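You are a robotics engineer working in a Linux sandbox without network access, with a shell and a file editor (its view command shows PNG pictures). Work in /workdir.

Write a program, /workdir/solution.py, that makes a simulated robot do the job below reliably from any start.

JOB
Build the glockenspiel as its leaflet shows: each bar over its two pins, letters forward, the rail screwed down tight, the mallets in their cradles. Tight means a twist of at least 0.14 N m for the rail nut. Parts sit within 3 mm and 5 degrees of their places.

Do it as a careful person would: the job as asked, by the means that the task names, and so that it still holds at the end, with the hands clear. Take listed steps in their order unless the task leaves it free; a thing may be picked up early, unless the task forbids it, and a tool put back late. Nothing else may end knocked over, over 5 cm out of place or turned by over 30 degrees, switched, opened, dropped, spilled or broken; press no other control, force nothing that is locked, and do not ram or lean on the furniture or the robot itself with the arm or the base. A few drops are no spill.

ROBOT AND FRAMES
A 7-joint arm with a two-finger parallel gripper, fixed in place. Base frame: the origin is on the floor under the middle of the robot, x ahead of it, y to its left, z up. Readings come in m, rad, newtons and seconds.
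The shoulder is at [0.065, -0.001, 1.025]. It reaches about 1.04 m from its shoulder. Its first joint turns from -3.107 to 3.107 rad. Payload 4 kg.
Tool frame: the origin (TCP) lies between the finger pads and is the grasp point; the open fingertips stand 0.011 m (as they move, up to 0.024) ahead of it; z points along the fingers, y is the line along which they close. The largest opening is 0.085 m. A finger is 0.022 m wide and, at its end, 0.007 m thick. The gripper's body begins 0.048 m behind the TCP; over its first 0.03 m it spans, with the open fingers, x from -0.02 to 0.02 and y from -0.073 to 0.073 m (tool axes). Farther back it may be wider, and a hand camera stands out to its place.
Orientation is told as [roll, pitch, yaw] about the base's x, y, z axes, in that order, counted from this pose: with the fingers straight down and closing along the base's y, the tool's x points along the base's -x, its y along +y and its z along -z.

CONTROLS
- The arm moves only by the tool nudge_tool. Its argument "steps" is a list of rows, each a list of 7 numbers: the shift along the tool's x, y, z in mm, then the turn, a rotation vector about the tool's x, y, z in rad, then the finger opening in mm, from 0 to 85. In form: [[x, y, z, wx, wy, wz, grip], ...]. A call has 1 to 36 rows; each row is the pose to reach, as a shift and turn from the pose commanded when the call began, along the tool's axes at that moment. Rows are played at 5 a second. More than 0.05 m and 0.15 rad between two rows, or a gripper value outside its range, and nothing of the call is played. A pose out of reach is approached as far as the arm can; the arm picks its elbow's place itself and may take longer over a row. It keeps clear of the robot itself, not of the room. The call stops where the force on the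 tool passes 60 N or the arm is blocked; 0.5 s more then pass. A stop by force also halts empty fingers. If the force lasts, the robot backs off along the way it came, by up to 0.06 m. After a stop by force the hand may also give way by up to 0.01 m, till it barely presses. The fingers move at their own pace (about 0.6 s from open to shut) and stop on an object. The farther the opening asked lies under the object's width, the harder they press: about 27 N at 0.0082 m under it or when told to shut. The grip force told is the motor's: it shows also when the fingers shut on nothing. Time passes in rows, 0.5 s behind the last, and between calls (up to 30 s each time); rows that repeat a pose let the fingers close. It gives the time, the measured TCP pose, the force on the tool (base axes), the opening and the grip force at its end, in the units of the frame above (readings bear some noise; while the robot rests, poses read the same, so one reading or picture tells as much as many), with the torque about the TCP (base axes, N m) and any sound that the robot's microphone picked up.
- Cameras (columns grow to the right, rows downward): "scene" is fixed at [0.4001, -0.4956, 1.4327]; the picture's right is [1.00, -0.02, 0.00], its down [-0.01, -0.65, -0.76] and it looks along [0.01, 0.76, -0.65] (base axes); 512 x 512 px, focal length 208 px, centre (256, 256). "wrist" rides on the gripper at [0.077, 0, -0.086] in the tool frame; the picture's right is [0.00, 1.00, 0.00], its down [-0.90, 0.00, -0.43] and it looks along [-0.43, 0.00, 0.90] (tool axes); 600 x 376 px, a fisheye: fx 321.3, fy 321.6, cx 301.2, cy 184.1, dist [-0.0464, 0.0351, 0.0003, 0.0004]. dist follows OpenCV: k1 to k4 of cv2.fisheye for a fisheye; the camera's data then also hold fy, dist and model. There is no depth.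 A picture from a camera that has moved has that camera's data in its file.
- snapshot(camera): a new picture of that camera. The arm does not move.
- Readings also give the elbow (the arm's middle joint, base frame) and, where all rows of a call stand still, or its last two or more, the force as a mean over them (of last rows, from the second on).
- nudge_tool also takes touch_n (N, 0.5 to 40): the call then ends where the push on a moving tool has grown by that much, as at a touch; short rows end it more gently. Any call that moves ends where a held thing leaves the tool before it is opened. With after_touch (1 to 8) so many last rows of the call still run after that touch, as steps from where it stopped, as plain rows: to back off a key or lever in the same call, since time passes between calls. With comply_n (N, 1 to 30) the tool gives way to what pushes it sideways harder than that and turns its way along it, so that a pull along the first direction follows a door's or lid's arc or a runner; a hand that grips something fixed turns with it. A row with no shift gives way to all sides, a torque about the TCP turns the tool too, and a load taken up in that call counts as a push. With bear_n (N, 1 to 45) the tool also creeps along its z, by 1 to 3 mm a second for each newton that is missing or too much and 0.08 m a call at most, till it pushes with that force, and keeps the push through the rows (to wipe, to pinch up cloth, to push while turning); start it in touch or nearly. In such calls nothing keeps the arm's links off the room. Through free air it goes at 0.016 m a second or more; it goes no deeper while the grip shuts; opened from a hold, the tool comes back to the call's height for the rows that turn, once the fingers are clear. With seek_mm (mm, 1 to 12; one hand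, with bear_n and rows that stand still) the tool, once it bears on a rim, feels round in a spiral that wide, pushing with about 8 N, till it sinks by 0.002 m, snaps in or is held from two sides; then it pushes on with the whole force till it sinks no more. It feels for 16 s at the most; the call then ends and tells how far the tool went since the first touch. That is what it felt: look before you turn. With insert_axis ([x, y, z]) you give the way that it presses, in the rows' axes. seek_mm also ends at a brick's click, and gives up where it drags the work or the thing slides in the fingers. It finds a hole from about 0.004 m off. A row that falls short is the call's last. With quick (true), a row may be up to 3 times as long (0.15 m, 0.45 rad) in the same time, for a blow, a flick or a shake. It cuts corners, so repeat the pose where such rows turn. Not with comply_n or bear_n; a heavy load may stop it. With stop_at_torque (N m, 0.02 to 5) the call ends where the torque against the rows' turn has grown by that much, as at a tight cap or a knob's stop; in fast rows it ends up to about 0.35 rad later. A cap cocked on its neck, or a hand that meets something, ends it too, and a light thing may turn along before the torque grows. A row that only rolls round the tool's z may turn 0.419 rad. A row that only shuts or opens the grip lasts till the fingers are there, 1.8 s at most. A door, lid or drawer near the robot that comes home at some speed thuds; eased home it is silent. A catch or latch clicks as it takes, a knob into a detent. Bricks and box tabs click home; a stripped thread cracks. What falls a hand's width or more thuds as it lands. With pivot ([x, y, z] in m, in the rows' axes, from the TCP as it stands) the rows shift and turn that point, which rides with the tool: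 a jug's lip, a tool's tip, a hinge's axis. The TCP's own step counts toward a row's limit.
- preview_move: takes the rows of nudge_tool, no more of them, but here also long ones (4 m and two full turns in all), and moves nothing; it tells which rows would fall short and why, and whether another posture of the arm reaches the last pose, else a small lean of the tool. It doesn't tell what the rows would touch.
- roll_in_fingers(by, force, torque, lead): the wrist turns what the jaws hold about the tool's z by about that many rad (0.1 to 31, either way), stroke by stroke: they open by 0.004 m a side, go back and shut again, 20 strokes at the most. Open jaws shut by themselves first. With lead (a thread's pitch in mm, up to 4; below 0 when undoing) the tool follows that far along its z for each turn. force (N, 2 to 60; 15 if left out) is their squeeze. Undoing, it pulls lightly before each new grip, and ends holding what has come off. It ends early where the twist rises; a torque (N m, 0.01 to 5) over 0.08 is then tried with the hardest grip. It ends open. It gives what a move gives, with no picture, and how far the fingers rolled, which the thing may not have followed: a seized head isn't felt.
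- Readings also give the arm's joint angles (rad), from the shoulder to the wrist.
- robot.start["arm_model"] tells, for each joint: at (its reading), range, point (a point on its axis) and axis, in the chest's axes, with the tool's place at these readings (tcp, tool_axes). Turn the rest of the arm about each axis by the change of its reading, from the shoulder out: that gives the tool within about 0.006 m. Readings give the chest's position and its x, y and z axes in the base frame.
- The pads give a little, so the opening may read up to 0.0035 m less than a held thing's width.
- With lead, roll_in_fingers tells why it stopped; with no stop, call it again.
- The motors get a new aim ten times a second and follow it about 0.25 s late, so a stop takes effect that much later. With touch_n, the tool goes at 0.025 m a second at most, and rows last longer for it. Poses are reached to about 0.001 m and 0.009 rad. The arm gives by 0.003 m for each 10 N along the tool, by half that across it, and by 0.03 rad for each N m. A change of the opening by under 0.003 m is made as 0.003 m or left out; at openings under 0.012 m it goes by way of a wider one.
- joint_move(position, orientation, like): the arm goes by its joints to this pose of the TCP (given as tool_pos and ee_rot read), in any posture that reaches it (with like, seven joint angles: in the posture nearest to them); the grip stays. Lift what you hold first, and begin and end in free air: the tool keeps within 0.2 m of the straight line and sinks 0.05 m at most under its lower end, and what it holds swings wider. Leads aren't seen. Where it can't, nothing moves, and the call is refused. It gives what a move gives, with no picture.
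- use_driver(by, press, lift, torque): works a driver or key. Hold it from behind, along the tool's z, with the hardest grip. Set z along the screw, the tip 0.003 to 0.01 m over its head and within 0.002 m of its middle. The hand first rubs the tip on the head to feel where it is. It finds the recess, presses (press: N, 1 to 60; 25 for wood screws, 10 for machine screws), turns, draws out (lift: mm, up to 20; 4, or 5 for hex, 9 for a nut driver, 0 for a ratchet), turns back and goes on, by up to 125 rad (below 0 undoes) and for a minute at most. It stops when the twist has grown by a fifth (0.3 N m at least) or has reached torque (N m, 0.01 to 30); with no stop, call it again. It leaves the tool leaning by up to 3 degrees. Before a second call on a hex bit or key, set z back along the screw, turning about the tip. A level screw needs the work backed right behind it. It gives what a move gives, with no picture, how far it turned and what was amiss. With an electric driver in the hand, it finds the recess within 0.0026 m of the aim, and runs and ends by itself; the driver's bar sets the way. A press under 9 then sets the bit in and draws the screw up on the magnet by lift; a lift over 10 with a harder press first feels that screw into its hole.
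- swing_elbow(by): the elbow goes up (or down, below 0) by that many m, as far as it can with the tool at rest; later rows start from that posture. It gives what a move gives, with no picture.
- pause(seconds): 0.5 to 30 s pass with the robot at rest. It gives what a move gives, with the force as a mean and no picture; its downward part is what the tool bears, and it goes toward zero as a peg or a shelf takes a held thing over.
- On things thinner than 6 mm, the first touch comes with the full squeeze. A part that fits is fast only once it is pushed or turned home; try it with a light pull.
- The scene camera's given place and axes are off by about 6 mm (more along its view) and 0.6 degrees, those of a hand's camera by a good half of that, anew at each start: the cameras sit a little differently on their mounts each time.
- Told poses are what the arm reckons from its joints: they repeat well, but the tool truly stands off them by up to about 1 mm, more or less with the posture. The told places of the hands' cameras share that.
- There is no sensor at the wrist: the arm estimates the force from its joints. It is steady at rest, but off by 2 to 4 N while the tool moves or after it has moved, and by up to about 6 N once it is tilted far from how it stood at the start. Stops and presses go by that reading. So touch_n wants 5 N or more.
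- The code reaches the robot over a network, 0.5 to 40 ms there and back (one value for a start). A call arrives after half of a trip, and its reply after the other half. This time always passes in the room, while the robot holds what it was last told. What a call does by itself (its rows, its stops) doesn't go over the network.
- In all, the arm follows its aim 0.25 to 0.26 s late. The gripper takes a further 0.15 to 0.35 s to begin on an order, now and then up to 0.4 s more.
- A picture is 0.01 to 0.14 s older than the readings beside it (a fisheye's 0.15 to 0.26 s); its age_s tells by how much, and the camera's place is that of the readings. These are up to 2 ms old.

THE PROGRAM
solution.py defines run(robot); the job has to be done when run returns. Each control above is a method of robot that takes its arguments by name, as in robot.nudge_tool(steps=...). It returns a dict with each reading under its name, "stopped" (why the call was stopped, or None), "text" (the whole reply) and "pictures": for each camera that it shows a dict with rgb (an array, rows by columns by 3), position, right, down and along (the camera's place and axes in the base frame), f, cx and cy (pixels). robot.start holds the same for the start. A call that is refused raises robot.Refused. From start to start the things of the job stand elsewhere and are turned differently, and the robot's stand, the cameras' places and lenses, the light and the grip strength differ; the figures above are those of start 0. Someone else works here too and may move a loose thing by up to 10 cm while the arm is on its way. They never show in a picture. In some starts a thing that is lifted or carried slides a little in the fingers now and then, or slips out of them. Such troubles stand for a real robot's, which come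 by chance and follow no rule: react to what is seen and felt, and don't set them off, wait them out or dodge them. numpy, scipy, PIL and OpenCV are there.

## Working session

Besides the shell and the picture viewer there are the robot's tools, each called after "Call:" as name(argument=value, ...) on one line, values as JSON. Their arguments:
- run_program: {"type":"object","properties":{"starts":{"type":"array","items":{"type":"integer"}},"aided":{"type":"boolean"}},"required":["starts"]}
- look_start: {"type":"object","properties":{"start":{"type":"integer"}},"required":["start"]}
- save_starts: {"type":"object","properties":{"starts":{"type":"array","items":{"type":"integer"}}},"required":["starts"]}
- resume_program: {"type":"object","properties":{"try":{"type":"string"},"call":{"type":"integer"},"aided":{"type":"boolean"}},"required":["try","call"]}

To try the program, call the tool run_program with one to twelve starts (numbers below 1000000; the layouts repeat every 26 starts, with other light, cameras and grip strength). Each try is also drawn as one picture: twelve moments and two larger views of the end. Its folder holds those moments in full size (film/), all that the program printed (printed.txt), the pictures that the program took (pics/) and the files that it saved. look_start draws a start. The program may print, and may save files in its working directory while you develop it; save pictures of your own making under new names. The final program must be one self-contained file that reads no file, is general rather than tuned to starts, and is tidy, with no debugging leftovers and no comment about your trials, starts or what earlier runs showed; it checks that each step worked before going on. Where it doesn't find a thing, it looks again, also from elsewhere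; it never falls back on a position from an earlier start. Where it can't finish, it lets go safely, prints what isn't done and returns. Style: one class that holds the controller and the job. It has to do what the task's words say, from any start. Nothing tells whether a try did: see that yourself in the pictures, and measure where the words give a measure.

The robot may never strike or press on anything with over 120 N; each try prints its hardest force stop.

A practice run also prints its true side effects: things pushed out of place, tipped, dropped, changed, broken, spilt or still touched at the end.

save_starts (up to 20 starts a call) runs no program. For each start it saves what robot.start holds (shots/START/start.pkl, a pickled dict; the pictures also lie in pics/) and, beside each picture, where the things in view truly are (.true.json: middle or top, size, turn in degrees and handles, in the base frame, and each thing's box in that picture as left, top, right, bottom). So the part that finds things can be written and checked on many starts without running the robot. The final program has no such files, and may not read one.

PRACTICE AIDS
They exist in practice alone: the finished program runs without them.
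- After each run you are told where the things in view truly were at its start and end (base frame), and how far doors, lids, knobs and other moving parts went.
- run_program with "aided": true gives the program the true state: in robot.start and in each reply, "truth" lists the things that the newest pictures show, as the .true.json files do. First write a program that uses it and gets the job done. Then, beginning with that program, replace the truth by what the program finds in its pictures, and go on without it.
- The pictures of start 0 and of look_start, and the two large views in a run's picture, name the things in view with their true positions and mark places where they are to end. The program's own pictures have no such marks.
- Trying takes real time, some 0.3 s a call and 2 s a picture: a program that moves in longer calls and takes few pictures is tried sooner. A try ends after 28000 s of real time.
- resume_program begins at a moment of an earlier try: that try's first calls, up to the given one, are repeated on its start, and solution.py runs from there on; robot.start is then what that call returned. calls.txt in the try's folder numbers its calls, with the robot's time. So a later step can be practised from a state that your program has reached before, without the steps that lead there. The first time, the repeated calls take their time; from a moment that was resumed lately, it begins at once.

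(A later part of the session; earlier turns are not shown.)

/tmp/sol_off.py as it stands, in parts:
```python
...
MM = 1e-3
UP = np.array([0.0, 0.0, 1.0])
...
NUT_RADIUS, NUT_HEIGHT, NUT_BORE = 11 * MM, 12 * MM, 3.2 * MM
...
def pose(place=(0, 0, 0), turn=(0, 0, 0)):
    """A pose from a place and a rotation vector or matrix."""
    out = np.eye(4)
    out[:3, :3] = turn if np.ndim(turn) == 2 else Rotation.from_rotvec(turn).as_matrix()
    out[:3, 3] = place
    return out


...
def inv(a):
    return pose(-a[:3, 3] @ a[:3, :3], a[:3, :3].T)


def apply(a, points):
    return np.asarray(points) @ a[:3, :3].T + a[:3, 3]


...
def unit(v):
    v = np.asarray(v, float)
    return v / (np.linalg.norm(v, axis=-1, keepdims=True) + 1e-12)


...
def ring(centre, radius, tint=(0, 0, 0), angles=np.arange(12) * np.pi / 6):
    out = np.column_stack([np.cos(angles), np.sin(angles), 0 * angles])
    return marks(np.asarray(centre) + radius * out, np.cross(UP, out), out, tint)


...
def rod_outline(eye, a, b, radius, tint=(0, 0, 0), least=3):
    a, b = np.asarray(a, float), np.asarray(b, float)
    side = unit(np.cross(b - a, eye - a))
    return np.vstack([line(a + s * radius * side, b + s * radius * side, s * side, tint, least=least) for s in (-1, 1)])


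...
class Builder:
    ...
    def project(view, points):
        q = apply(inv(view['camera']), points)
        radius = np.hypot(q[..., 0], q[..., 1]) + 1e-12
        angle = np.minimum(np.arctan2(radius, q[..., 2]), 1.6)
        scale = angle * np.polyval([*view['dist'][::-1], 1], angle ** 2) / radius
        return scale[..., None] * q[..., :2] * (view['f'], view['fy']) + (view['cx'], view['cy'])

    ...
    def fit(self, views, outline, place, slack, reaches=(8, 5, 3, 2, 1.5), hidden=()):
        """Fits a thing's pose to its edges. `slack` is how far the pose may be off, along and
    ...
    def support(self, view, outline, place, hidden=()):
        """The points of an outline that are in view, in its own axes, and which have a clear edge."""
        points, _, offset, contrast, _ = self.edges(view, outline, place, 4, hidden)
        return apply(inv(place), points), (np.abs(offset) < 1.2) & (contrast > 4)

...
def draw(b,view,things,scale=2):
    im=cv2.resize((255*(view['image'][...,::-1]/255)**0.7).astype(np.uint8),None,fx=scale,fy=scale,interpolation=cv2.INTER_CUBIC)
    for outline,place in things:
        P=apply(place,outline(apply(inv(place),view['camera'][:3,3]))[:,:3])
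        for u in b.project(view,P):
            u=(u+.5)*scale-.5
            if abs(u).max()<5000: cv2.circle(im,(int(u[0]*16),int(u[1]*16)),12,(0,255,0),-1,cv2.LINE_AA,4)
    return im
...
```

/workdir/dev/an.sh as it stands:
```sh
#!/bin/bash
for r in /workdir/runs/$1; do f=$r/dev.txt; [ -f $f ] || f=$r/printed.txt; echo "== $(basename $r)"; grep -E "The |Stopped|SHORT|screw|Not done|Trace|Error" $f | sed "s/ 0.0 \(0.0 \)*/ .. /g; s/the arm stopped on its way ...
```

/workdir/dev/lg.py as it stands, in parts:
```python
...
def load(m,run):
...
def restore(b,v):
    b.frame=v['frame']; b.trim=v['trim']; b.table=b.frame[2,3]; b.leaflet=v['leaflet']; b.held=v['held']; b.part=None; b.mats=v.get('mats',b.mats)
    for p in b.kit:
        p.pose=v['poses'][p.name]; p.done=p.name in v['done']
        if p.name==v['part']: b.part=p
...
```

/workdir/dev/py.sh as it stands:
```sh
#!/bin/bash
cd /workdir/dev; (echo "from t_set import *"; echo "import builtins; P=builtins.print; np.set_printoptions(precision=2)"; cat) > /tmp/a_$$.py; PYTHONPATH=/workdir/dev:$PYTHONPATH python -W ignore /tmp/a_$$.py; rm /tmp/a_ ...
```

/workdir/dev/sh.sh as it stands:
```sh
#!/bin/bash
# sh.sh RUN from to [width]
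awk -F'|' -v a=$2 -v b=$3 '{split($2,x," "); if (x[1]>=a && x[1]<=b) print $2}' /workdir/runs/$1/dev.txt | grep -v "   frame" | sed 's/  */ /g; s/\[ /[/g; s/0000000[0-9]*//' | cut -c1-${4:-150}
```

```bash
cd /workdir/dev && ./an.sh '036*' 260; ls ../runs | tail -30
```

```text
== 036_start0
464|65    screw 2.2 3.5 .. 0.5 0.5 .. 0.5 1.0 0.5
474|68 The left nut: it is not yet tight on the rail.
607|71    screw 2.2 3.2 .. 1.0 0.5 .. 0.8S 1.0S
632|78 The right nut: it is not where it was.
701|85 SHORT 0.001 0.124 [ 0.62  1.43  1.57  0.58  1.64 -1.69 -3.06] None 0.71
712|85 SHORT 0.0018 0.123 [ 0.63  1.43  1.6   0.59  1.62 -1.7  -3.06] None 0.71
716|85    screw 2.2 0.7 0.5S 0.5S
723|86 SHORT 0.0019 0.217 [ 0.66  1.36  1.61  0.64  1.66 -1.75 -3.05] None 0.705
723|86 The right nut: fell short.
734|88 SHORT 0.0032 0.221 [ 0.65  1.38  1.65  0.61  1.62 -1.77 -3.06] None 0.705
734|88 The right nut: fell short.
744|90 SHORT 0.0015 0.223 [ 0.65  1.36  1.59  0.62  1.68 -1.75 -3.06] None 0.705
744|90 The right nut: fell short.
754|92 SHORT 0.0022 0.22 [ 0.65  1.37  1.64  0.63  1.63 -1.76 -3.05] None 0.705
754|92 The right nut: fell short.
764|94 SHORT 0.0014 0.223 [ 0.65  1.35  1.56  0.61  1.71 -1.74 -3.07] None 0.705
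764|94 The right nut: fell short.
775|96 SHORT 0.0024 0.219 [ 0.65  1.38  1.64  0.62  1.63 -1.77 -3.06] None 0.705
775|96 The right nut: fell short.
785|98 SHORT 0.0024 0.222 [ 0.65  1.37  1.61  0.62  1.65 -1.76 -3.06] None 0.704
785|98 The right nut: fell short.
795|100 SHORT 0.0022 0.214 [ 0.65  1.37  1.62  0.63  1.65 -1.76 -3.06] None 0.704
795|100 The right nut: fell short.
806|102 SHORT 0.0026 0.216 [ 0.65  1.38  1.65  0.62  1.62 -1.78 -3.06] None 0.704
806|102 The right nut: fell short.
816|104 SHORT 0.0023 0.217 [ 0.65  1.38  1.64  0.61  1.63 -1.77 -3.07] None 0.705
816|104 The right nut: fell short.
827|106 SHORT 0.0027 0.22 [ 0.65  1.38  1.64  0.62  1.63 -1.77 -3.06] None 0.704
827|106 The right nut: fell short.
828|106 Stopped: the right nut could not be fitted.
830|106 SHORT 0.0656 0.008 [ 0.65  1.34  1.57  0.61  1.7  -1.76 -3.06] None 0.723
830|106 Not done: right nut, rear mallet, front mallet.
== 036_start11
656|76    screw 2.2 7.0 0.3 .. 0.5 0.5 .. 0.5 .. 1.4 1.4 1.4
720|87 The right nut: it does not come to rest over its place.
981|129 The right nut: it does not lie well in the fingers.
1328|139    screw 1.8 6.6 .. 0.3 .. 0.3 0.3 .. 0.3 .. 0.3 .. 0.5 .. 0.8 1.4 1.1
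1425|157 The glockenspiel is built.
== 036_start12
84|21 The red bar: it does not come to rest over its place.
122|25 The red bar: stopped in row 28: the held thing left the tool
296|55 The blue bar: stopped in row 5: the held thing left the tool
336|63 The purple bar: stopped in row 5: the held thing left the tool
686|90    screw 2.2 4.9 .. 0.4 .. 0.7 .. 1.4 0.4 0.7
740|101 The right nut: it does not come to rest over its place.
964|108    screw 2.2 3.9 .. 0.4 0.7 .. 0.7 0.7 0.7
974|111 The right nut: it is not yet tight on the rail.
1066|115    screw 2.2 1.8 .. 0.7 0.7 0.7
1181|139 The glockenspiel is built.
== 036_start14
74|17 The red bar: stopped in row 13: the held thing left the tool
190|34 The red bar: stopped in row 6: the held thing left the tool
232|42 The red bar: stopped in row 5: the held thing left the tool
383|72 The blue bar: stopped in row 4: the held thing left the tool
427|81 The blue bar: there was no room for the fingers.
476|91 The purple bar: it cannot be seated the way it is held.
507|95 The purple bar: stopped in row 5: the held thing left the tool
664|120 The rail: it does not go onto its place.
1058|139    screw 2.2 6.7 .. 0.5 0.3 .. 0.3 .. 0.3 .. 1.3 0.8S
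1368|149    screw 2.2 6.7 .. 0.5 0.3 .. 1.3S 1.3
1464|167 The glockenspiel is built.
== 036_start19
155|33 The teal bar: stopped in row 5: the held thing left the tool
662|83    screw 2.2 6.7 .. 0.4 0.4 .. 0.3 0.4 .. 0.4 .. 0.7 0.7S
730|94 The right nut: it does not come to rest over its place.
1208|144 The right nut: it does not lie well in the fingers.
1267|153 The right nut: it does not come to rest over its place.
1686|170    screw 2.2 6.7 .. 0.4 .. 0.4 .. 0.4 1.4 1.4
1783|188 The glockenspiel is built.
== 036_start23
624|64    screw 2.2 7.0 .. 0.5 0.3 .. 0.8 0.5 .. 0.8 0.3 .. 0.5 1.3 1.3
645|70 SHORT 0.0099 0.012 [ 0.26  1.52 -0.55  0.32  0.37  0.46  0.22] None 0.725
645|70 The right nut: fell short.
647|70 SHORT 0.0095 0.009 [ 0.26  1.46 -0.53  0.34  0.37  0.51  0.2 ] None 0.724
658|74 The right nut: it is not where it was.
680|79 The right nut: the fingers did not close on it.
700|83 SHORT 0.0135 0.015 [ 0.37  1.48 -0.05  0.31  0.04  0.46  0.02] None 0.726
700|83 The right nut: fell short.
702|83 SHORT 0.014 0.016 [ 0.37  1.44 -0.05  0.32  0.04  0.51  0.02] None 0.725
825|92 The right nut: it does not come to rest over its place.
857|96 SHORT 0.014 0.016 [ 0.39  1.48  0.25  0.32 -0.48  0.48  0.29] None 0.726
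857|96 The right nut: fell short.
859|96 SHORT 0.0128 0.016 [ 0.39  1.44  0.26  0.33 -0.46  0.53  0.27] None 0.725
874|100 SHORT 0.0132 0.018 [ 0.41  1.48  0.41  0.32 -0.7   0.49  0.36] None 0.726
874|100 The right nut: fell short.
876|100 SHORT 0.0127 0.018 [ 0.43  1.44  0.5   0.34 -0.78  0.56  0.36] None 0.725
908|110 SHORT 0.0139 0.018 [ 0.49  1.5   0.79  0.35 -1.04  0.52  0.3 ] None 0.726
908|110 The right nut: fell short.
909|110 SHORT 0.0138 0.017 [ 0.49  1.45  0.79  0.36 -1.02  0.57  0.29] None 0.724
940|120 SHORT 0.0098 0.008 [ 0.46  1.5   0.8   0.32 -1.13  0.59  0.41] None 0.727
940|120 The right nut: fell short.
941|120 SHORT 0.0097 0.009 [ 0.46  1.45  0.8   0.33 -1.1   0.64  0.4 ] None 0.727
1282|128    screw 1.8 6.9 0.5 .. 0.3 0.8 .. 0.8 0.5 .. 0.8 0.8 .. 0.5 0.8 .. 0.5 1.8 1.8
1398|152 The glockenspiel is built.
027_start0
028_start3
029_start3
030_start3
031_start3
032_start0
032_start19
032_start24
032_start25
032_start4
032_start6
033_start25
034_start0
034_start11
034_start12
034_start13
034_start19
034_start6
035_start0
035_start11
035_start12
035_start13
035_start19
035_start6
036_start0
036_start11
036_start12
036_start14
036_start19
036_start23
```

```bash
cd /workdir/dev && grep -h "screw" ../runs/03[0-5]*/dev.txt ../runs/02*/dev.txt | cut -c1-300 | sed "s/ 0.0 \(0.0 \)*/ .. /g" | tail -50
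```

```text
637|69    screw 2.2 7.0 .. 0.3S 1.8S 1.8S
660|79    screw 1.5 6.7 .. -0.3S -0.3S -1.7S
1011|89    screw 1.5 6.7 .. 1.7 0.0S -21.1S
898|123    screw 2.2 7.0 .. 0.9 0.9 0.9
1264|136    screw 1.8 6.9 .. 1.4 -0.3S 1.2
683|99    screw 2.2 7.0 .. 0.0S 0.4S 1.2S
998|109    screw 2.2 7.0 .. 0.8S 0.4S 0.4S
575|64    screw 2.2 6.7 .. 0.5S -1.0S
914|131    screw 2.2 6.7 .. 0.0S 1.1
602|64    screw 2.2 7.0 .. 0.0S .. 0.0S .. 0.0S 0.4S
928|75    screw 2.2 6.7 .. 1.6 -1.6S
582|66    screw 2.2 6.7 .. 1.1 -1.4S
680|81    screw 2.2 6.7 .. 0.0S 1.5S
1007|91    screw 2.2 6.7 .. 0.9S 1.5
```

```bash
cd /workdir/dev && head -c 1500 ../runs/036_start0/calls.txt; echo; ls ../runs/036_start0; ./sh.sh 036_start0 64 88 200; cat exp10.py; cat t_set.py
```

```text
1 5.6 s joint_move
2 6.7 s nudge_tool
3 6.8 s snapshot
4 9.2 s nudge_tool
5 9.2 s snapshot
6 12.5 s nudge_tool
7 12.5 s snapshot
8 14.9 s nudge_tool
9 15.0 s snapshot
10 18.8 s nudge_tool
11 18.8 s snapshot
12 22.7 s nudge_tool
13 22.7 s snapshot
14 25.1 s nudge_tool
15 25.2 s snapshot
16 28.4 s nudge_tool
17 28.4 s snapshot
18 30.4 s nudge_tool
19 30.4 s snapshot
20 32.1 s nudge_tool
21 32.2 s snapshot
22 33.7 s nudge_tool
23 33.7 s snapshot
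24 35.7 s nudge_tool
25 35.7 s snapshot
26 38.0 s nudge_tool
27 38.1 s snapshot
28 40.0 s nudge_tool
29 40.0 s snapshot
30 41.8 s nudge_tool
31 41.8 s snapshot
32 43.5 s nudge_tool
33 43.6 s snapshot
34 45.5 s nudge_tool
35 45.5 s snapshot
36 62.8 s nudge_tool
37 65.1 s nudge_tool
38 65.1 s snapshot
39 66.1 s nudge_tool
40 68.0 s nudge_tool
41 69.3 s nudge_tool
42 70.8 s nudge_tool
43 74.4 s nudge_tool
44 74.4 s snapshot
45 75.8 s nudge_tool
46 75.9 s snapshot
47 78.3 s nudge_tool
48 79.6 s nudge_tool
49 81.3 s nudge_tool
50 81.3 s snapshot
51 85.2 s nudge_tool
52 85.3 s snapshot
53 86.2 s nudge_tool
54 88.1 s nudge_tool
55 89.7 s nudge_tool
56 91.2 s nudge_tool
57 97.0 s nudge_tool
58 97.0 s snapshot
59 98.6 s nudge_tool
60 98.7 s snapshot
61 101.1 s nudge_tool
62 102.4 s nudge_tool
63 104.1 s nudge_tool
64 104.1 s snapshot
65 107.2 s nudge_tool
66 107.2 s snapshot
67 108.2 s nudge_tool
68 110.1 s nudge_tool
69 111.4 s nudge_tool
70 113.0 s nudge_tool
71 117.1 s nudge_tool
72 117.1 s snapshot
73 118.8 s nudge_tool
74 118.8 s snapshot
75
calls.txt
dev.txt
film
film.png
log.pkl
pics
printed.txt
solution.py
64 hold [0.03 0.21 0.28] [0.29 0.33 0. ] 0.94 1
64 sink 0.1 [-0.36 0.32 7.13] [0.03 0.02 0.12] 
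65 sits left nut 1 [0.34 1.5 7.18] [-0.17 0.51 -0. ] 0.94
65 screw 2.2 3.5 0.0 0.0 0.0 0.5 0.5 0.0 0.0 0.5 1.0 0.5
68 sits left nut 3 [-0.4 -0.37 2.37] [-2.59 1.26 -0.02] 0.71
68 The left nut: it is not yet tight on the rail.
71 sits left nut 3 [-0.41 -0.46 2.27] [-2.15 0.69 -0.02] 0.78
71 screw 2.2 3.2 0.0 0.0 0.0 1.0 0.5 0.0 0.0 0.8S 1.0S
74 sits left nut 3 [-0.51 -0.38 -0.44] [-1.37 2.73 -0.03] 0.83
77 right nut examined [325.86 269.11 6. ] [-0. 0. 45.19] [0.96]
78 right nut seen put [326.68 269.05 6. ] [-0. 0. 45.19] 0.38 tool [323.98 254.52 56.9 ] [179.48 -55.58 83.21] 0.035
78 The right nut: it is not where it was.
81 right nut examined [325.87 269.31 6. ] [-0. 0. 45.19] [0.96]
82 right nut seen put [327.54 268.56 6. ] [-0. 0. 45.19] 0.55 tool [324.11 255.51 56.6 ] [-179.83 -55.81 82.58] 0.035
82 gripped 0.0208 27.1 [0.17 0.3 -0.05] [-0.14 -0.08 -0.07] -0.3
83 hold [1.08 0.43 -0.4 ] [-0.54 -0.24 0. ] 0.73 5
84 hold [-0.05 -0.04 -0.05] [-0.11 1.42 -0. ] 0.9 1
84 sink -0.4 [-0.28 -0.22 6.53] [-0.1 0.09 0.01] 
85 sits right nut 1 [0.05 0.14 6.49] [-0.39 -0.14 0. ] 0.81
85 SHORT 0.001 0.124 [0.62 1.43 1.57 0.58 1.64 -1.69 -3.06] None 0.71
85 SHORT 0.0018 0.123 [0.63 1.43 1.6 0.59 1.62 -1.7 -3.06] None 0.71
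85 screw 2.2 0.7 0.5S 0.5S
86 SHORT 0.0019 0.217 [0.66 1.36 1.61 0.64 1.66 -1.75 -3.05] None 0.705
86 The right nut: the arm stopped on its way: fell short.
88 SHORT 0.0032 0.221 [0.65 1.38 1.65 0.61 1.62 -1.77 -3.06] None 0.705
88 The right nut: the arm stopped on its way: fell short.
def run(robot):
    tr,i,name=open('/workdir/dev/case.txt').read().strip().split(','); b=resumed(robot,tr,int(i))
    try:
        for n in name.split('+'):
            p=[p for p in b.kit if p.name==n][0]
            if p.pose is None: p.pose=pickle.load(open(f'/workdir/runs/{tr}/log.pkl','rb'))[int(i)+1]['poses'][n]
            b.install(p)
    except Failure as e: print('Stopped',e)
    finally: pickle.dump(LOG,open('log.pkl','wb'))
from lg import *
m=mod(); globals().update({k:v for k,v in vars(m).items() if not k.startswith('__') and k!='load'}); np.set_printoptions(suppress=True,precision=1,linewidth=200)
rng=np.random.default_rng(0)
def triples(L,tag):
    i=0
    while i<len(L)-2:
        if all(tag in L[i+k]['tags'][:3] for k in range(3)): yield i; i+=3
        else: i+=1
def tp(V,p):
    for v in V:
        for t in v['truth'] or []:
            if t['name']=='tone bar' and abs(t['size'][1]-p.length)<0.001: return flat(np.array(t['centre'])+UP*0.0005,np.radians(t['yaw'])+np.pi/2)
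if __name__=='__main__':
  for run,name,idx in (('026_start4','teal bar',(58,63,68,73)),('026_start4','yellow bar',(46,)),('026_start0','yellow bar',(26,30)),('026_start3','red bar',(18,22))):
    b,L=load(m,run); p=[p for p in b.kit if p.name==name][0]
    for i in idx:
        V=L[i:i+3]; restore(b,V[0]); T=tp(V,p); out=''
        for cr in (False,True):
            m.CR[0]=cr; R=[]
            for k in range(8):
                g=T@pose(rng.normal(size=3)*(2,2,3)*MM,rng.normal(size=3)*(0.05,0.02,0.02))
                P,s=b.fit(V,p.outline,g,(6,5,8,120,100,60),(14,10,7,5,3,2,1.5)); R.append((s*100,(P[2,3]-T[2,3])*1e3,np.degrees(rotvec(inv(T)@P)[0])))
            R=np.array(sorted(R)); out+=f" | {R[-1]} {R[4]} {R[0]} lvl {b.fit(V,p.outline,T,(3,3,0,0,0,30),(5,3,2,1.5))[1]:.2f}"
        print(name[:3],i,round((T[2,3]-b.table)*1e3,1),out)
def dry(b):
    def mv(*c,**k): b.aim=c[-1]; b.n=len(c)
    b.move=mv; b.__class__=type('Dry',(m.Builder,),{'tool':property(lambda s:s.aim)})
def stocked(pat='0[2-9][0-9]*'):
    seen=set()
    for run in [os.path.basename(r) for r in sorted(glob.glob('/workdir/runs/'+pat))[::-1] if os.path.exists(r+'/log.pkl')]:
        s=int(run.split('start')[-1])%26
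        if s in seen: continue
        try: b,L=load(m,run)
        except Exception: continue
        ia=[i for i,v in enumerate(L) if v['tags'][0]=='approach']
        if not ia or L[0]['tags'][0]!='find_frame' or any(L[ia[0]]['poses'][p.name] is None for p in b.kit[:8]): continue
        seen.add(s); restore(b,L[ia[0]]); dry(b); yield run,b,L
```

```bash
cd /workdir/dev && grep -h "sits.*nut 3" ../runs/03[2-6]*/dev.txt | sed 's/  */ /g' | cut -c1-120
```

```text
647|72 sits left nut 3 [-0.45 0.04 -0.19] [1.96 2.38 0.05] 0.8
667|82 sits left nut 3 [0.03 0. 0.48] [2.17 2.86 0.06] 0.81
1018|92 sits right nut 3 [-0.17 -0.21 -0.38] [ 0.08 -0.28 0. ] 0.87
908|126 sits left nut 3 [-0.2 -0.57 -0.76] [-2.26 0.39 -0.02] 0.76
961|136 sits right nut 3 [ 0.35 -0.17 6.55] [-0.54 -2.72 0.01] 0.76
1273|139 sits right nut 3 [ 0.52 -0.24 -0.66] [-1.61 -3.97 0.07] 0.66
692|102 sits left nut 3 [-0.37 0.05 0.08] [2.08 1.47 0.03] 0.86
1007|112 sits right nut 3 [ 0.42 -0.26 -0.46] [-0.53 -0.48 0. ] 0.74
585|67 sits left nut 3 [-0.45 -0.43 -0.48] [-2.25 1.85 -0.04] 0.76
924|134 sits left nut 3 [-0.37 -0.4 -0.74] [-1.69 -0.17 0. ] 0.84
611|67 sits left nut 3 [ 0.09 -0.57 -0.34] [-1.47 -2.18 0.01] 0.81
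938|78 sits right nut 3 [-0.08 -0.52 -0.03] [-2.13 -1.1 0.01] 0.77
591|69 sits left nut 3 [-0.22 0.05 0.25] [ 1.79 -0.04 -0.01] 0.85
690|84 sits left nut 3 [-0.24 0.06 -0.08] [3.48 0.84 0.01] 0.73
1018|94 sits right nut 3 [ 0.49 -0.21 -0.41] [ 0.93 -1.21 -0. ] 0.78
474|68 sits left nut 3 [-0.4 -0.37 2.37] [-2.59 1.26 -0.02] 0.71
485|71 sits left nut 3 [-0.41 -0.46 2.27] [-2.15 0.69 -0.02] 0.78
617|74 sits left nut 3 [-0.51 -0.38 -0.44] [-1.37 2.73 -0.03] 0.83
666|79 sits left nut 3 [-0.63 -0.29 -0.65] [-0.64 0.87 -0.01] 0.7
1338|142 sits right nut 3 [-0.1 -0.07 0.61] [-0.45 -0.7 -0. ] 0.66
695|93 sits left nut 3 [-0.63 -0.06 0.2 ] [-0.54 2.17 -0.01] 0.67
974|111 sits right nut 3 [ 0.16 -0.4 2.01] [-0.74 -0.02 0. ] 0.71
988|115 sits right nut 3 [ 0.39 -0.56 1.7 ] [-2.91 -3.9 0.08] 0.6
1076|118 sits right nut 3 [ 0.15 -0.48 0.05] [-2.09 -0.42 -0. ] 0.71
1068|142 sits left nut 3 [-0.51 -0.41 -0.52] [1.29 2.21 0.03] 0.75
1378|152 sits right nut 3 [ 0.4 -0.12 0.54] [ 1.43 -1.38 -0.01] 0.82
671|86 sits left nut 3 [-0.4 -0.24 -0.45] [-0.34 0.85 0.01] 0.79
1696|173 sits right nut 3 [ 0.19 -0.07 -0.2 ] [0.2 1.65 0.01] 0.75
633|67 sits left nut 3 [-0.34 -0.29 -0.45] [-1.45 2.27 -0.03] 0.8
1292|131 sits right nut 3 [ 0.14 -0.11 -0.02] [-0.42 -2.05 0.01] 0.82
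```

```bash
cd /workdir/dev && ./sh.sh 036_start11 80 136 170
```

```text
82 right nut examined [259.37 153.38 6. ] [-0. 0. 46.68] [0.97]
83 right nut seen put [260.92 154.35 6. ] [0. 0. 46.68] 0.8 tool [258.53 148.26 60.52] [-180. -30.88 69.17] 0.035
83 gripped 0.0219 26.3 [-0.03 0.32 0.07] [-0.02 0.05 0.01] -0.3
84 hold [-1.48 -0.1 0.26] [0.27 0.42 0. ] 0.54 5
85 hold [0.05 -0.05 0.15] [-0.14 -1.41 0.01] 0.64 5
86 hold [-1.08 -0.55 -0.05] [-1.21 1.68 -0.01] 0.6 5
87 hold [0.15 0.07 0.3 ] [0.18 -0.91 -0.01] 0.64 5
87 The right nut: it does not come to rest over its place.
90 right nut examined [260.39 154.4 6. ] [-0. -0. 46.66] [0.97]
91 right nut seen put [260.45 154.01 6. ] [-0. -0. 46.66] 0.78 tool [258.79 149.11 60.92] [179.89 -30.88 69.15] 0.035
91 gripped 0.0213 25.6 [-0.08 -0.02 0.27] [0.09 0.04 0.07] -0.4
92 hold [-0.05 0.46 0.02] [-0.2 -0.25 0. ] 0.5 5
93 hold [0.08 -0.03 0.1 ] [-0.29 -0.99 0.01] 0.8 5
94 hold [0.06 -0.1 0.27] [-1.17 1.34 -0. ] 0.58 5
95 hold [-0.02 -0.04 -0.06] [0.81 -0.23 0. ] 0.64 5
95 The right nut: it does not come to rest over its place.
99 right nut examined [260.14 155.74 6. ] [-0. 0. 46.98] [0.97]
100 right nut seen put [259.81 154.78 6. ] [-0. 0. 46.98] 0.79 tool [258.12 151.04 61.22] [-179.83 -30.94 69.42] 0.035
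100 gripped 0.0205 25.8 [0.1 -0.48 0.56] [-0.18 0.05 -0.03] -0.6
101 hold [0.58 0.54 0.37] [-1.28 0.27 -0.01] 0.53 5
102 hold [-0.02 0.13 -0.07] [1.62 -1.23 -0.02] 0.67 5
103 hold [0. -0.07 -0.07] [-0.38 -0.47 0. ] 0.65 5
104 hold [-0.06 0.12 -0.05] [1.89 1.37 0.01] 0.65 5
104 The right nut: it does not come to rest over its place.
108 right nut examined [260.37 155.1 6. ] [-0. 0. 47.18] [0.97]
109 right nut seen put [260.47 155.55 6. ] [-0. 0. 47.18] 0.68 tool [258.97 149.77 60.42] [180. -30.77 69.59] 0.035
109 gripped 0.0205 25.6 [-0.39 -0.26 0.48] [0.04 -0.11 0.09] -0.3
110 hold [-1.06 0. 0.14] [-0.66 0.35 0. ] 0.53 5
111 hold [0.24 -0.01 0.45] [0.02 -2.02 0.01] 0.67 5
112 hold [-0.23 0.03 -0.12] [0.87 2.74 0.02] 0.61 5
113 hold [0.11 -0.04 0.25] [-0.96 -2. 0.02] 0.62 5
113 The right nut: it does not come to rest over its place.
117 right nut examined [258.88 156.26 6. ] [-0. 0. 47.45] [0.97]
118 right nut seen put [259.91 156.83 6. ] [-0. 0. 47.45] 0.73 tool [257.26 151.86 61.62] [180. -30.88 70.05] 0.035
118 gripped 0.0205 25.9 [0.27 -0.23 -0.33] [-0.02 0.05 -0.1 ] 0.1
119 hold [-1.08 0.01 0.11] [1.22 1.12 0. ] 0.53 5
120 hold [0.08 -0.07 -0.04] [-1.04 -1.7 0.03] 0.67 5
121 hold [-0.03 -0.02 0.22] [-0.45 0.88 -0. ] 0.6 5
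122 hold [0.15 -0.01 0.33] [-0.88 -1.34 -0.01] 0.65 5
122 The right nut: it does not come to rest over its place.
126 right nut examined [259.64 157.71 6. ] [-0. 0. 47.23] [0.97]
127 right nut seen put [260.32 158.53 6. ] [0. 0. 47.23] 0.75 tool [258.12 152.73 61.02] [-179.89 -31. 69.66] 0.035
127 gripped 0.0205 25.6 [-0.14 -0.63 0.07] [-0.11 0.01 -0.04] -0.2
128 hold [-1.24 -0.2 -0.02] [-0.08 0.08 0. ] 0.54 5
129 hold [-0.03 0.12 0.28] [0. 1.35 0. ] 0.46 5
129 The right nut: it does not lie well in the fingers.
133 right nut examined [260.38 159.8 6. ] [-0. -0. 47.31] [0.97]
134 right nut seen put [260.17 160.1 6. ] [-0. -0. 47.31] 0.78 tool [257.74 154.81 59.32] [179.89 -30.88 69.97] 0.035
134 gripped 0.0205 25.7 [-0.27 0.12 -1.13] [0.07 0.09 -0.09] 0.8
135 hold [-0.06 0.44 0.07] [0.31 -0.78 0. ] 0.54 5
136 hold [-0.03 -0.09 0.2 ] [-0.81 0.71 -0.01] 0.58 5
```

```bash
cd /workdir/dev && ./sh.sh 036_start19 87 168 150; ./sh.sh 036_start12 94 108 150
```

```text
89 right nut examined [274.42 168.77 6. ] [-0. 0. 43.67] [0.97]
90 right nut seen put [274.52 169.17 6. ] [0. -0. 43.67] 0.83 tool [274.74 161.33 60.09] [180. -37.53 92.18] 0.027
90 gripped 0.0204 21.7 [0.18 -0.32 -0.21] [0.17 -0.15 -0.27] 0.1
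91 hold [0.08 -0.11 0.66] [1.05 -2.42 -0.02] 0.63 5
92 hold [0.44 0.15 0.45] [1.38 -4.66 -0.04] 0.69 5
93 hold [-0.43 0.03 0.31] [-1.08 4.42 -0.01] 0.62 5
94 hold [-1.72 -1.91 -3.3 ] [0.54 0.27 0. ] 0.8 5
94 The right nut: it does not come to rest over its place.
97 right nut examined [275.42 169.3 6. ] [-0. -0. 43.45] [0.97]
98 right nut seen put [275.58 169.06 6. ] [-0. -0. 43.45] 0.73 tool [276.23 161.58 59.59] [180. -37.82 92.16] 0.027
98 gripped 0.0204 21.6 [-0.05 0.13 -0.17] [-0.17 0.15 0.03] 0.0
99 hold [0.23 0.48 0.59] [0.73 -3.91 -0.05] 0.75 5
100 hold [0.22 -0.13 0.23] [2.31 1.58 0.04] 0.69 5
101 hold [0.39 0.12 0.01] [0.05 -3.77 -0.04] 0.52 5
102 hold [-0.43 0.1 0.42] [0.02 3.02 0.04] 0.66 5
102 The right nut: it does not come to rest over its place.
106 right nut examined [275.7 168.49 6. ] [-0. 0. 43.35] [0.97]
107 right nut seen put [276.12 168. 6. ] [0. 0. 43.35] 0.82 tool [275.78 160.81 59.39] [179.83 -37.47 92.13] 0.027
107 gripped 0.0204 22.1 [-0.37 -0.38 -0.31] [0.26 -0.05 0.08] 0.2
108 hold [0.43 0.48 0.42] [1.03 -2.2 -0.02] 0.62 5
109 hold [0.43 0.06 0.02] [2. -2.82 -0.04] 0.67 5
110 hold [-1.11 -0.89 0.26] [2. 1. 0.02] 0.58 5
111 hold [0.95 0.27 0.59] [0.67 -6.22 0.08] 0.63 5
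111 The right nut: it does not come to rest over its place.
115 right nut examined [274.08 164.11 6. ] [0. -0. 43.4] [0.97]
116 right nut seen put [274.44 164.17 6. ] [0. -0. 43.4] 0.81 tool [274.32 156.31 59.59] [-179.89 -37.7 92.22] 0.027
116 gripped 0.0204 21.6 [-0.47 -0.33 -0.35] [-0.14 0.01 -0.13] 0.1
117 hold [0.26 0.03 0.3 ] [2.29 -1.91 -0.03] 0.63 5
118 hold [0.08 -0.11 0. ] [0.59 -2.3 -0.03] 0.63 5
119 hold [-1.39 -1.13 -0.35] [-0.76 1.53 -0.01] 0.62 5
120 hold [0.7 0.22 0.19] [1.48 -4.97 -0.06] 0.67 5
120 The right nut: it does not come to rest over its place.
124 right nut examined [274.44 164.07 6. ] [0. 0. 43.32] [0.97]
125 right nut seen put [275.46 163.67 6. ] [0. 0. 43.32] 0.75 tool [274.37 156.3 58.89] [-179.71 -37.59 92.21] 0.027
125 gripped 0.0204 21.4 [-0.18 -0.39 -0.34] [-0.12 -0.14 0.23] 0.3
126 hold [0.49 0.25 0.46] [1.95 -1.72 -0.03] 0.65 5
127 hold [0.09 0.22 0.21] [1.37 -2.32 -0.03] 0.67 5
128 hold [-0.19 -0.09 0.02] [-0.51 0.56 0. ] 0.62 5
129 hold [0.74 0.26 0.62] [1.92 -4.71 -0.05] 0.73 5
129 The right nut: it does not come to rest over its place.
133 right nut examined [274.32 163.65 6. ] [0. -0. 42.99] [0.97]
134 right nut seen put [275.26 162.81 6. ] [0. -0. 42.99] 0.77 tool [274.33 155.66 59.79] [-179.89 -37.53 91.8 ] 0.027
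134 gripped 0.0204 22.3 [-0.18 0.15 -1.44] [0.15 0.17 -0.06] 0.1
135 hold [0.53 0.57 0.4 ] [1.57 -1.72 -0. ] 0.6 5
136 hold [0.24 0.06 -0.09] [3.41 -2.31 -0.08] 0.75 5
137 hold [0.33 0.24 0.9 ] [-0.06 -5.32 0.07] 0.64 5
138 hold [-0.4 0.28 0.54] [0.93 5.92 0.04] 0.71 5
138 The right nut: it does not come to rest over its place.
142 right nut examined [275.66 162.58 6. ] [0. -0. 43.31] [0.97]
143 right nut seen put [276.01 162.58 6. ] [0. -0. 43.31] 0.8 tool [275.63 157.56 60.69] [179.89 -30.65 92.02] 0.027
143 gripped 0.0204 22.1 [0.15 -0.29 0.03] [0.19 -0.04 0.1 ] 0.1
144 hold [6.7 8.33 6.94] [-1.95 0.66 -0.03] 0.48 5
144 The right nut: it does not lie well in the fingers.
148 right nut examined [276.38 160.04 2.7 ] [0.39 -3.19 43.02] [0.97]
149 right nut seen put [277.09 158.9 2.68] [0.39 -3.19 43.02] 0.77 tool [275.56 152.83 56.39] [177.48 -33.29 92.93] 0.027
149 gripped 0.0204 21.9 [-0.53 -0.58 -1.35] [-0.26 0.04 -0.32] 1.2
150 hold [-0.17 0.15 1.33] [-1.12 1.65 -0.04] 0.65 5
151 hold [0.48 0.14 1.25] [2.07 -1.28 0.03] 0.65 5
152 hold [-0.4 -0.05 0.32] [-1.99 4.07 -0.15] 0.79 5
153 hold [0.44 -0.04 0.27] [1.83 -3.85 -0.06] 0.64 5
153 The right nut: it does not come to rest over its place.
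157 right nut examined [282.3 159.62 6. ] [0. -0. 43.21] [0.97]
158 right nut seen put [283.28 159.07 6. ] [0. -0. 43.21] 0.67 tool [282.7 151.61 60.19] [179.71 -37.47 92.35] 0.035
158 gripped 0.0204 21.3 [-0.37 -0.13 0.03] [-0.17 0.15 -0.22] -0.2
159 hold [0.34 0.43 0.31] [1.52 -2.74 -0.01] 0.57 5
160 hold [0.49 0.07 0.26] [0.89 -2.81 -0.01] 0.57 5
161 hold [-0.31 -0.14 0.07] [-0.16 1.64 0.01] 0.68 5
162 hold [0.54 0.09 0.2 ] [-0.4 -3.75 0.01] 0.7 5
162 The right nut: it does not come to rest over its place.
166 right nut examined [283.47 159.22 6. ] [0. 0. 43.28] [0.97]
167 right nut seen put [283.13 158.64 6. ] [0. -0. 43.28] 0.75 tool [282.88 151.4 59.99] [180. -37.7 88.26] 0.035
167 gripped 0.0207 21.8 [0.1 0.67 0.06] [0. -0. 0.02] -0.2
168 hold [0.14 0.09 0.55] [0.64 -3.09 -0.01] 0.53 5
96 right nut examined [411.99 6.39 6. ] [0. 0. 43.19] [0.97]
97 right nut seen put [411.34 5.97 6. ] [0. 0. 43.19] 1.0 tool [407.04 3.54 63.84] [-179.6 -30.83 31.78] 0.035
97 gripped 0.0207 38.5 [-1.05 0.22 -2.35] [0.13 0.15 -0.07] 0.3
98 hold [1.6 -0.06 0.31] [-0.79 0.1 -0. ] 0.86 1
99 hold [0.01 -0.1 0.39] [1.39 0.07 0. ] 0.84 1
100 hold [0.45 -0. 0.5 ] [-2.66 -3.07 0.11] 0.59 5
101 hold [-0.06 -0.39 0.46] [-3.41 0.21 0.01] 0.55 5
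101 The right nut: it does not come to rest over its place.
104 right nut examined [413.05 4.9 9.52] [-0.44 7.18 43.3 ] [0.97]
105 right nut seen put [412.48 4.73 9.59] [-0.44 7.18 43.3 ] 0.8 tool [410.21 0.38 63.84] [-179.2 -30.6 54.04] 0.035
105 gripped 0.0224 38.6 [0.03 0.16 -0.98] [-0.01 -0.33 0.04] 0.1
106 hold [-0.82 -0.07 -0.14] [-0.85 4.84 -0.04] 0.66 5
107 hold [-0. -0.2 0.14] [-0.74 0.57 -0. ] 0.81 1
107 sink 0.6 [-0.98 -0.8 7.63] [-0.22 0.04 0.01] 
108 sits right nut 1 [0.54 -0.24 8.19] [2.25 -3.66 -0.06] 0.84
108 screw 2.2 3.9 0.0 0.0 0.0 0.0 0.4 0.7 0.0 0.0 0.7 0.7 0.7
```

```bash
cd /workdir/dev && cat mv.py lg.py; ./py.sh <<'E'
ims=[]
for run,idx in (('036_start11',(84,85,129)),('036_start19',(91,92,94)),('036_start12',(98,100,101))):
    b,L=load(m,run)
    for i in idx:
        v=L[i]; restore(b,v); nut=b.kit[10]
        pl=v['tool']@L[i]['held']
        u=b.project(v,pl[:3,3]).astype(int)
        im=draw(b,v,[(nut.outline,pl)],4)
        c=im[max(0,(u[1]-50)*4):(u[1]+50)*4,(u[0]-60)*4:(u[0]+60)*4]
        ims.append(cv2.resize(c,(420,350)))
cv2.imwrite('/workdir/v/a.png',np.vstack([np.hstack(ims[k:k+3]) for k in (0,3,6)]))
E
```

```text
import sys; from lg import *; from vm import tile
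m=mod(); sc=float(sys.argv[1]); cols=int(sys.argv[2]); ims=[]
for a in sys.argv[3:]:
    run,idx=a.split(':'); b,L=load(m,run)
    for i in map(int,idx.split(',')):
        im=L[i]['image'][...,::-1]; im=np.clip(im/max(np.percentile(im,99.5),60),0,1)
        im=cv2.resize((255*im**0.7).astype(np.uint8),None,fx=sc,fy=sc,interpolation=cv2.INTER_AREA if sc<1 else cv2.INTER_CUBIC)
        cv2.putText(im,f"{run[-7:]} {i}",(5,15),0,0.5,(0,255,255)); ims.append(im)
cv2.imwrite('/workdir/v/a.png',tile(ims,cols))
import pickle,glob,hashlib,cv2,numpy as np,sys,os
from off import module,Dummy
def load(m,run):
    run=glob.glob('/workdir/runs/'+run)[0]; L=pickle.load(open(run+'/log.pkl','rb')); s=int(run.split('start')[-1])
    if not os.path.exists(run+'/md5.pkl'):
        pickle.dump({hashlib.md5(np.ascontiguousarray(cv2.imread(f)[...,::-1]).tobytes()).hexdigest():f for f in glob.glob(run+'/pics/*wrist.png')},open(run+'/md5.pkl','wb'))
    H=pickle.load(open(run+'/md5.pkl','rb'))
    class V(dict):
        def __missing__(self,k):
            if k=='image': self[k]=cv2.imread(H[self['md5']])[...,::-1].astype(np.float32)*np.float32(self.get('balance',1)); return self[k]
            raise KeyError(k)
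    r=Dummy(); r.start=pickle.load(open(f'/workdir/shots/{s%26}/start.pkl','rb')); b=m.Builder(r)
    v0=[v for v in L if v['tags'][0]=='approach'][:1]
    if v0 and 'mats' not in v0[0]: restore(b,v0[0]); b.mats=b.find_mats()
    return b,[V(v) for v in L]
def restore(b,v):
    b.frame=v['frame']; b.trim=v['trim']; b.table=b.frame[2,3]; b.leaflet=v['leaflet']; b.held=v['held']; b.part=None; b.mats=v.get('mats',b.mats)
    for p in b.kit:
        p.pose=v['poses'][p.name]; p.done=p.name in v['done']
        if p.name==v['part']: b.part=p
def mod(): return module(['p0_head.py','p1_motion.py','p2_find.py','p3_cal.py','p4_job.py','dbg.py'])
if __name__=='__main__':
    from vm import tile
    m=mod(); b,L=load(m,sys.argv[1]); sc=float(sys.argv[2]); cols=int(sys.argv[3])
    ims=[]
    for i in map(int,sys.argv[4:]):
        im=cv2.resize((255*(L[i]['image'][...,::-1]/255)**0.7).astype(np.uint8),None,fx=sc,fy=sc,interpolation=cv2.INTER_AREA)
        cv2.putText(im,f"{i} {L[i]['tags'][0]}",(5,15),0,0.5,(0,255,255)); ims.append(im)
    cv2.imwrite('/workdir/v/a.png',tile(ims,cols))
```

View /workdir/v/a.png

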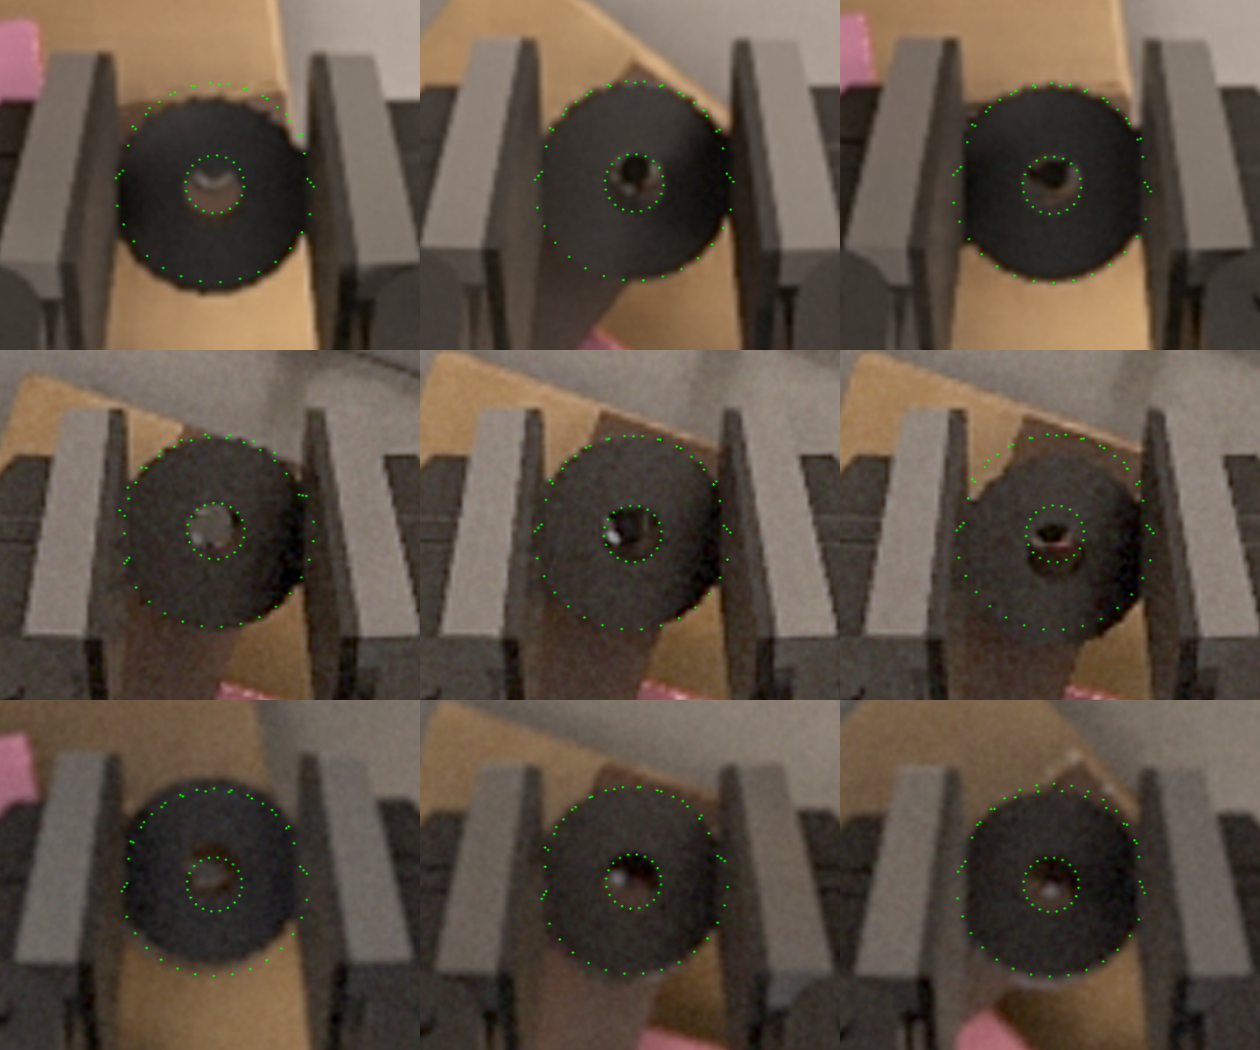

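```bash
cd /workdir/dev && cat ed.py && cp -r . /tmp/dev_v36 2>/dev/null; mkdir -p old/v36 && cp p*.py old/v36/ && ./py.sh <<'E'
def new_outline(eye,R=NUT_RADIUS,bore=True):
    top, angles = UP * NUT_HEIGHT / 2, np.arange(36) * np.pi / 18
    wall = (eye[0] * np.cos(angles) + eye[1] * np.sin(angles) - NUT_RADIUS) / np.linalg.norm(eye)
    rows = [ring(top, R, angles=angles[(wall <= 0) | (wall > 0.25)]), ring(-top, R, angles=angles[wall > 0])]
    if wall.max() > 0.25:
        rows += [rod_outline(eye, -top, top, R, least=2)]
    if wall.max() > 0.25 or bore:
        rows += [ring(top, NUT_BORE, (0.6, 0.6, 0.6), angles[::2])]
    return np.vstack(rows)
from functools import partial
for run in ('036_start11','036_start19','036_start12','036_start23','036_start0','036_start14'):
    b,L=load(m,run); held0=None; n=0
    for i,v in enumerate(L):
        if v['tags'][0]!='aim_at_seat' or 'nut' not in (v['part'] or ''): held0=None; continue
        restore(b,v); nut=b.part
        if held0 is None: held0=v['held']; n+=1; P(run,i,nut.name,'sight',np.round(np.degrees(np.arccos(unit(apply(inv(v['tool']@held0),v['camera'][:3,3]))[2]))))
        if n>3: break
        out=''
        for o in (nut_outline,partial(new_outline,bore=False),partial(new_outline,R=10.75*MM,bore=False)):
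            g=v['tool']@held0
            pl=b.fit([v],o,g,(2,2,1,0,0,0))[0]; pts,f=b.support(v,o,pl)
            out+=f" | {apply(inv(held0@pose(inv(held0)[:3,:3]@np.zeros(3))),(inv(v['tool'])@pl)[:3,3])*1e3} {f.sum()/(len(f)+2):.2f}"
        P('  ',i,out)
E
```

```text
def sub(f,a,b,n=1):
    s=open(f).read(); assert s.count(a)>=1,(f,a[:60]); open(f,'w').write(s.replace(a,b) if n==0 else s.replace(a,b,n))
def between(f,a,b,new):
    s=open(f).read(); i=s.index(a); j=s.index(b,i) if b else len(s); open(f,'w').write(s[:i]+new+s[j:])
036_start11 72 left nut sight 35.0
   72  | [-0.22  0.28  0.62] 0.96 | [-0.24  0.21  0.53] 0.96 | [0.11 1.19 1.95] 0.96
   73  | [-0.21  0.31  0.64] 0.92 | [-0.18  0.37  0.73] 0.94 | [0.19 1.4  2.23] 0.94
   74  | [-0.24  0.21  0.5 ] 0.96 | [-0.21  0.27  0.59] 0.96 | [0.16 1.33 2.11] 0.96
   75  | [-0.21  0.32  0.66] 0.94 | [-0.19  0.37  0.74] 0.96 | [0.16 1.37 2.19] 0.96
036_start11 84 right nut sight 6.0
   84  | [-1.26 -0.13  0.65] 0.53 | [-1.55 -0.22 -0.1 ] 0.92 | [-1.48 -0.22  0.75] 0.84
   85  | [-1.43 -0.09  0.45] 0.64 | [-1.43 -0.2   0.2 ] 0.80 | [-1.42 -0.2   0.99] 0.84
   86  | [-2.46 -0.58  0.15] 0.63 | [-2.51 -0.6   0.07] 0.80 | [-2.51 -0.68  0.68] 0.88
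   87  | [-2.37 -0.6   0.34] 0.61 | [-2.33 -0.68  0.2 ] 0.72 | [-2.21 -0.7   1.02] 0.72
036_start11 92 right nut sight 6.0
   92  | [-0.07  0.46 -0.02] 0.51 | [-0.06  0.48  0.06] 0.83 | [0.01 0.46 0.89] 0.83
   93  | [-0.07  0.48  0.21] 0.80 | [0.02 0.45 0.31] 0.83 | [0.07 0.43 0.99] 0.84
   94  | [-0.03  0.43  0.12] 0.62 | [-0.03  0.43  0.03] 0.88 | [0.06 0.43 0.96] 0.88
   95  | [0.03 0.37 0.18] 0.67 | [0.02 0.34 0.03] 0.87 | [0.09 0.35 0.89] 0.83
036_start11 101 right nut sight 6.0
036_start19 75 left nut sight 39.0
   75  | [ 0.03  0.03 -0.11] 0.96 | [0.14 0.05 0.03] 0.94 | [1.21 0.46 1.41] 0.94
   76  | [0.1  0.08 0.  ] 0.96 | [ 0.08  0.05 -0.01] 0.94 | [1.23 0.48 1.45] 0.94
   77  | [0.32 0.11 0.11] 0.92 | [0.33 0.11 0.14] 0.93 | [1.25 0.44 1.33] 0.91
   78  | [0.32 0.12 0.12] 0.96 | [0.44 0.17 0.27] 0.96 | [1.56 0.59 1.68] 0.96
   79  | [0.31 0.14 0.08] 0.94 | [0.32 0.12 0.1 ] 0.94 | [1.45 0.54 1.53] 0.94
   80  | [0.36 0.15 0.16] 0.90 | [0.38 0.16 0.2 ] 0.91 | [1.46 0.56 1.58] 0.91
   81  | [ 0.07  0.05 -0.2 ] 0.94 | [0.27 0.12 0.04] 0.94 | [1.28 0.48 1.34] 0.94
   82  | [ 0.18  0.06 -0.05] 0.90 | [ 0.21  0.06 -0.  ] 0.96 | [1.3  0.46 1.37] 0.96
036_start19 91 right nut sight 3.0
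   91  | [-0.31 -0.15  0.26] 0.58 | [-0.31 -0.12  0.53] 0.83 | [-0.23 -0.11  1.6 ] 0.78
   92  | [-0.21 -0.25  0.27] 0.62 | [ 1.09 -0.3   0.19] 0.48 | [ 1.01 -0.12  0.38] 0.48
   93  | [-0.3   0.    0.45] 0.56 | [-0.33 -0.19  0.15] 0.78 | [-0.26 -0.18  0.99] 0.79
   94  | [ 1.06 -1.39  0.49] 0.46 | [ 1.41 -1.82  0.33] 0.46 | [ 1.47 -1.69  0.74] 0.38
036_start19 99 right nut sight 2.0
   99  | [-0.25  0.52  0.69] 0.64 | [0.04 0.27 0.37] 0.82 | [0.05 0.28 1.16] 0.83
   100  | [0.23 0.26 0.51] 0.55 | [0.1  0.21 0.23] 0.91 | [0.1  0.22 1.05] 0.87
   101  | [0.19 0.26 0.41] 0.60 | [ 1.34  0.13 -0.04] 0.59 | [1.42 0.22 0.47] 0.43
   102  | [0.31 0.28 0.86] 0.54 | [0.08 0.23 0.16] 0.68 | [0.07 0.18 0.84] 0.70
036_start19 108 right nut sight 3.0
036_start12 88 left nut sight 35.0
   88  | [-0.47  0.07 -0.06] 0.94 | [-0.47  0.05 -0.07] 0.96 | [0.15 0.73 1.2 ] 0.96
   89  | [-0.36  0.16  0.1 ] 0.89 | [-0.34  0.2   0.17] 0.86 | [0.33 0.93 1.53] 0.90
036_start12 98 right nut sight 6.0
   98  | [1.59 0.04 0.39] 0.88 | [1.56 0.01 0.24] 0.88 | [ 1.6  -0.06  1.39] 0.92
   99  | [ 1.62 -0.24  0.77] 0.80 | [ 1.54 -0.1   0.59] 0.83 | [ 1.53 -0.03  1.21] 0.71
   100  | [1.69 0.11 0.39] 0.59 | [1.53 0.05 0.47] 0.67 | [1.54 0.03 1.37] 0.58
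   101  | [1.67 0.21 0.38] 0.57 | [1.62 0.09 0.4 ] 0.71 | [1.73 0.23 1.25] 0.72
036_start12 106 right nut sight 1.0
   106  | [-0.58  0.53  0.41] 0.35 | [-0.37  0.05 -0.09] 0.92 | [-0.43  0.06  0.92] 0.89
   107  | [-0.39 -0.2   0.07] 0.57 | [-0.44  0.03 -0.04] 0.88 | [-0.41 -0.01  0.9 ] 0.89
036_start23 62 left nut sight 36.0
   62  | [0.26 0.08 0.21] 0.96 | [0.31 0.2  0.37] 0.96 | [0.78 1.22 1.85] 0.96
   63  | [0.2  0.02 0.11] 0.96 | [0.25 0.1  0.23] 0.96 | [0.75 1.18 1.81] 0.96
036_start23 89 right nut sight 13.0
   89  | [-0.49 -0.47 -1.23] 0.50 | [-0.52 -0.58 -2.08] 0.76 | [-0.72 -0.65 -1.01] 0.80
   90  | [-0.36 -0.51 -1.08] 0.50 | [-1.39 -0.78 -0.3 ] 0.57 | [-0.73 -0.65 -1.18] 0.76
   91  | [-0.71 -0.64 -0.99] 0.67 | [-0.76 -0.81 -1.25] 0.56 | [-0.81 -0.73 -0.72] 0.72
   92  | [-0.37 -0.5  -1.21] 0.62 | [-1.68 -0.09  0.16] 0.67 | [-0.78 -0.65 -1.01] 0.88
036_start23 126 right nut sight 12.0
   126  | [-0.66 -0.49 -0.19] 0.66 | [-0.75 -0.47  0.06] 0.81 | [-0.98 -0.54  1.13] 0.81
   127  | [-0.73 -0.51 -0.04] 0.70 | [-0.8  -0.47  0.09] 0.81 | [-0.95 -0.53  1.16] 0.78
036_start0 63 left nut sight 36.0
   63  | [0.29 0.21 0.32] 0.96 | [0.26 0.17 0.22] 0.96 | [0.75 1.18 1.7 ] 0.96
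   64  | [0.34 0.37 0.54] 0.94 | [0.34 0.37 0.54] 0.92 | [0.76 1.21 1.76] 0.91
036_start0 83 right nut sight 18.0
   83  | [ 1.08  0.42 -0.34] 0.70 | [ 1.13  0.46 -0.51] 0.68 | [0.72 0.18 0.98] 0.72
   84  | [0.97 0.31 0.13] 0.94 | [ 0.87  0.32 -0.02] 0.88 | [ 0.39 -0.03  1.63] 0.88
036_start14 137 left nut sight 36.0
   137  | [-0.57 -0.52 -1.41] 0.83 | [-0.65 -0.56 -1.53] 0.82 | [-0.27 -0.18 -0.92] 0.90
   138  | [-0.46 -0.35 -1.06] 0.87 | [-0.51 -0.39 -1.24] 0.88 | [-0.11 -0.04 -0.61] 0.90
036_start14 147 right nut sight 36.0
   147  | [-0.53 -0.01  0.19] 0.92 | [-0.33  0.03  0.46] 0.92 | [0.71 0.22 1.81] 0.92
   148  | [-0.32 -0.01  0.47] 0.90 | [-0.23  0.02  0.58] 0.90 | [0.72 0.2  1.81] 0.88
```

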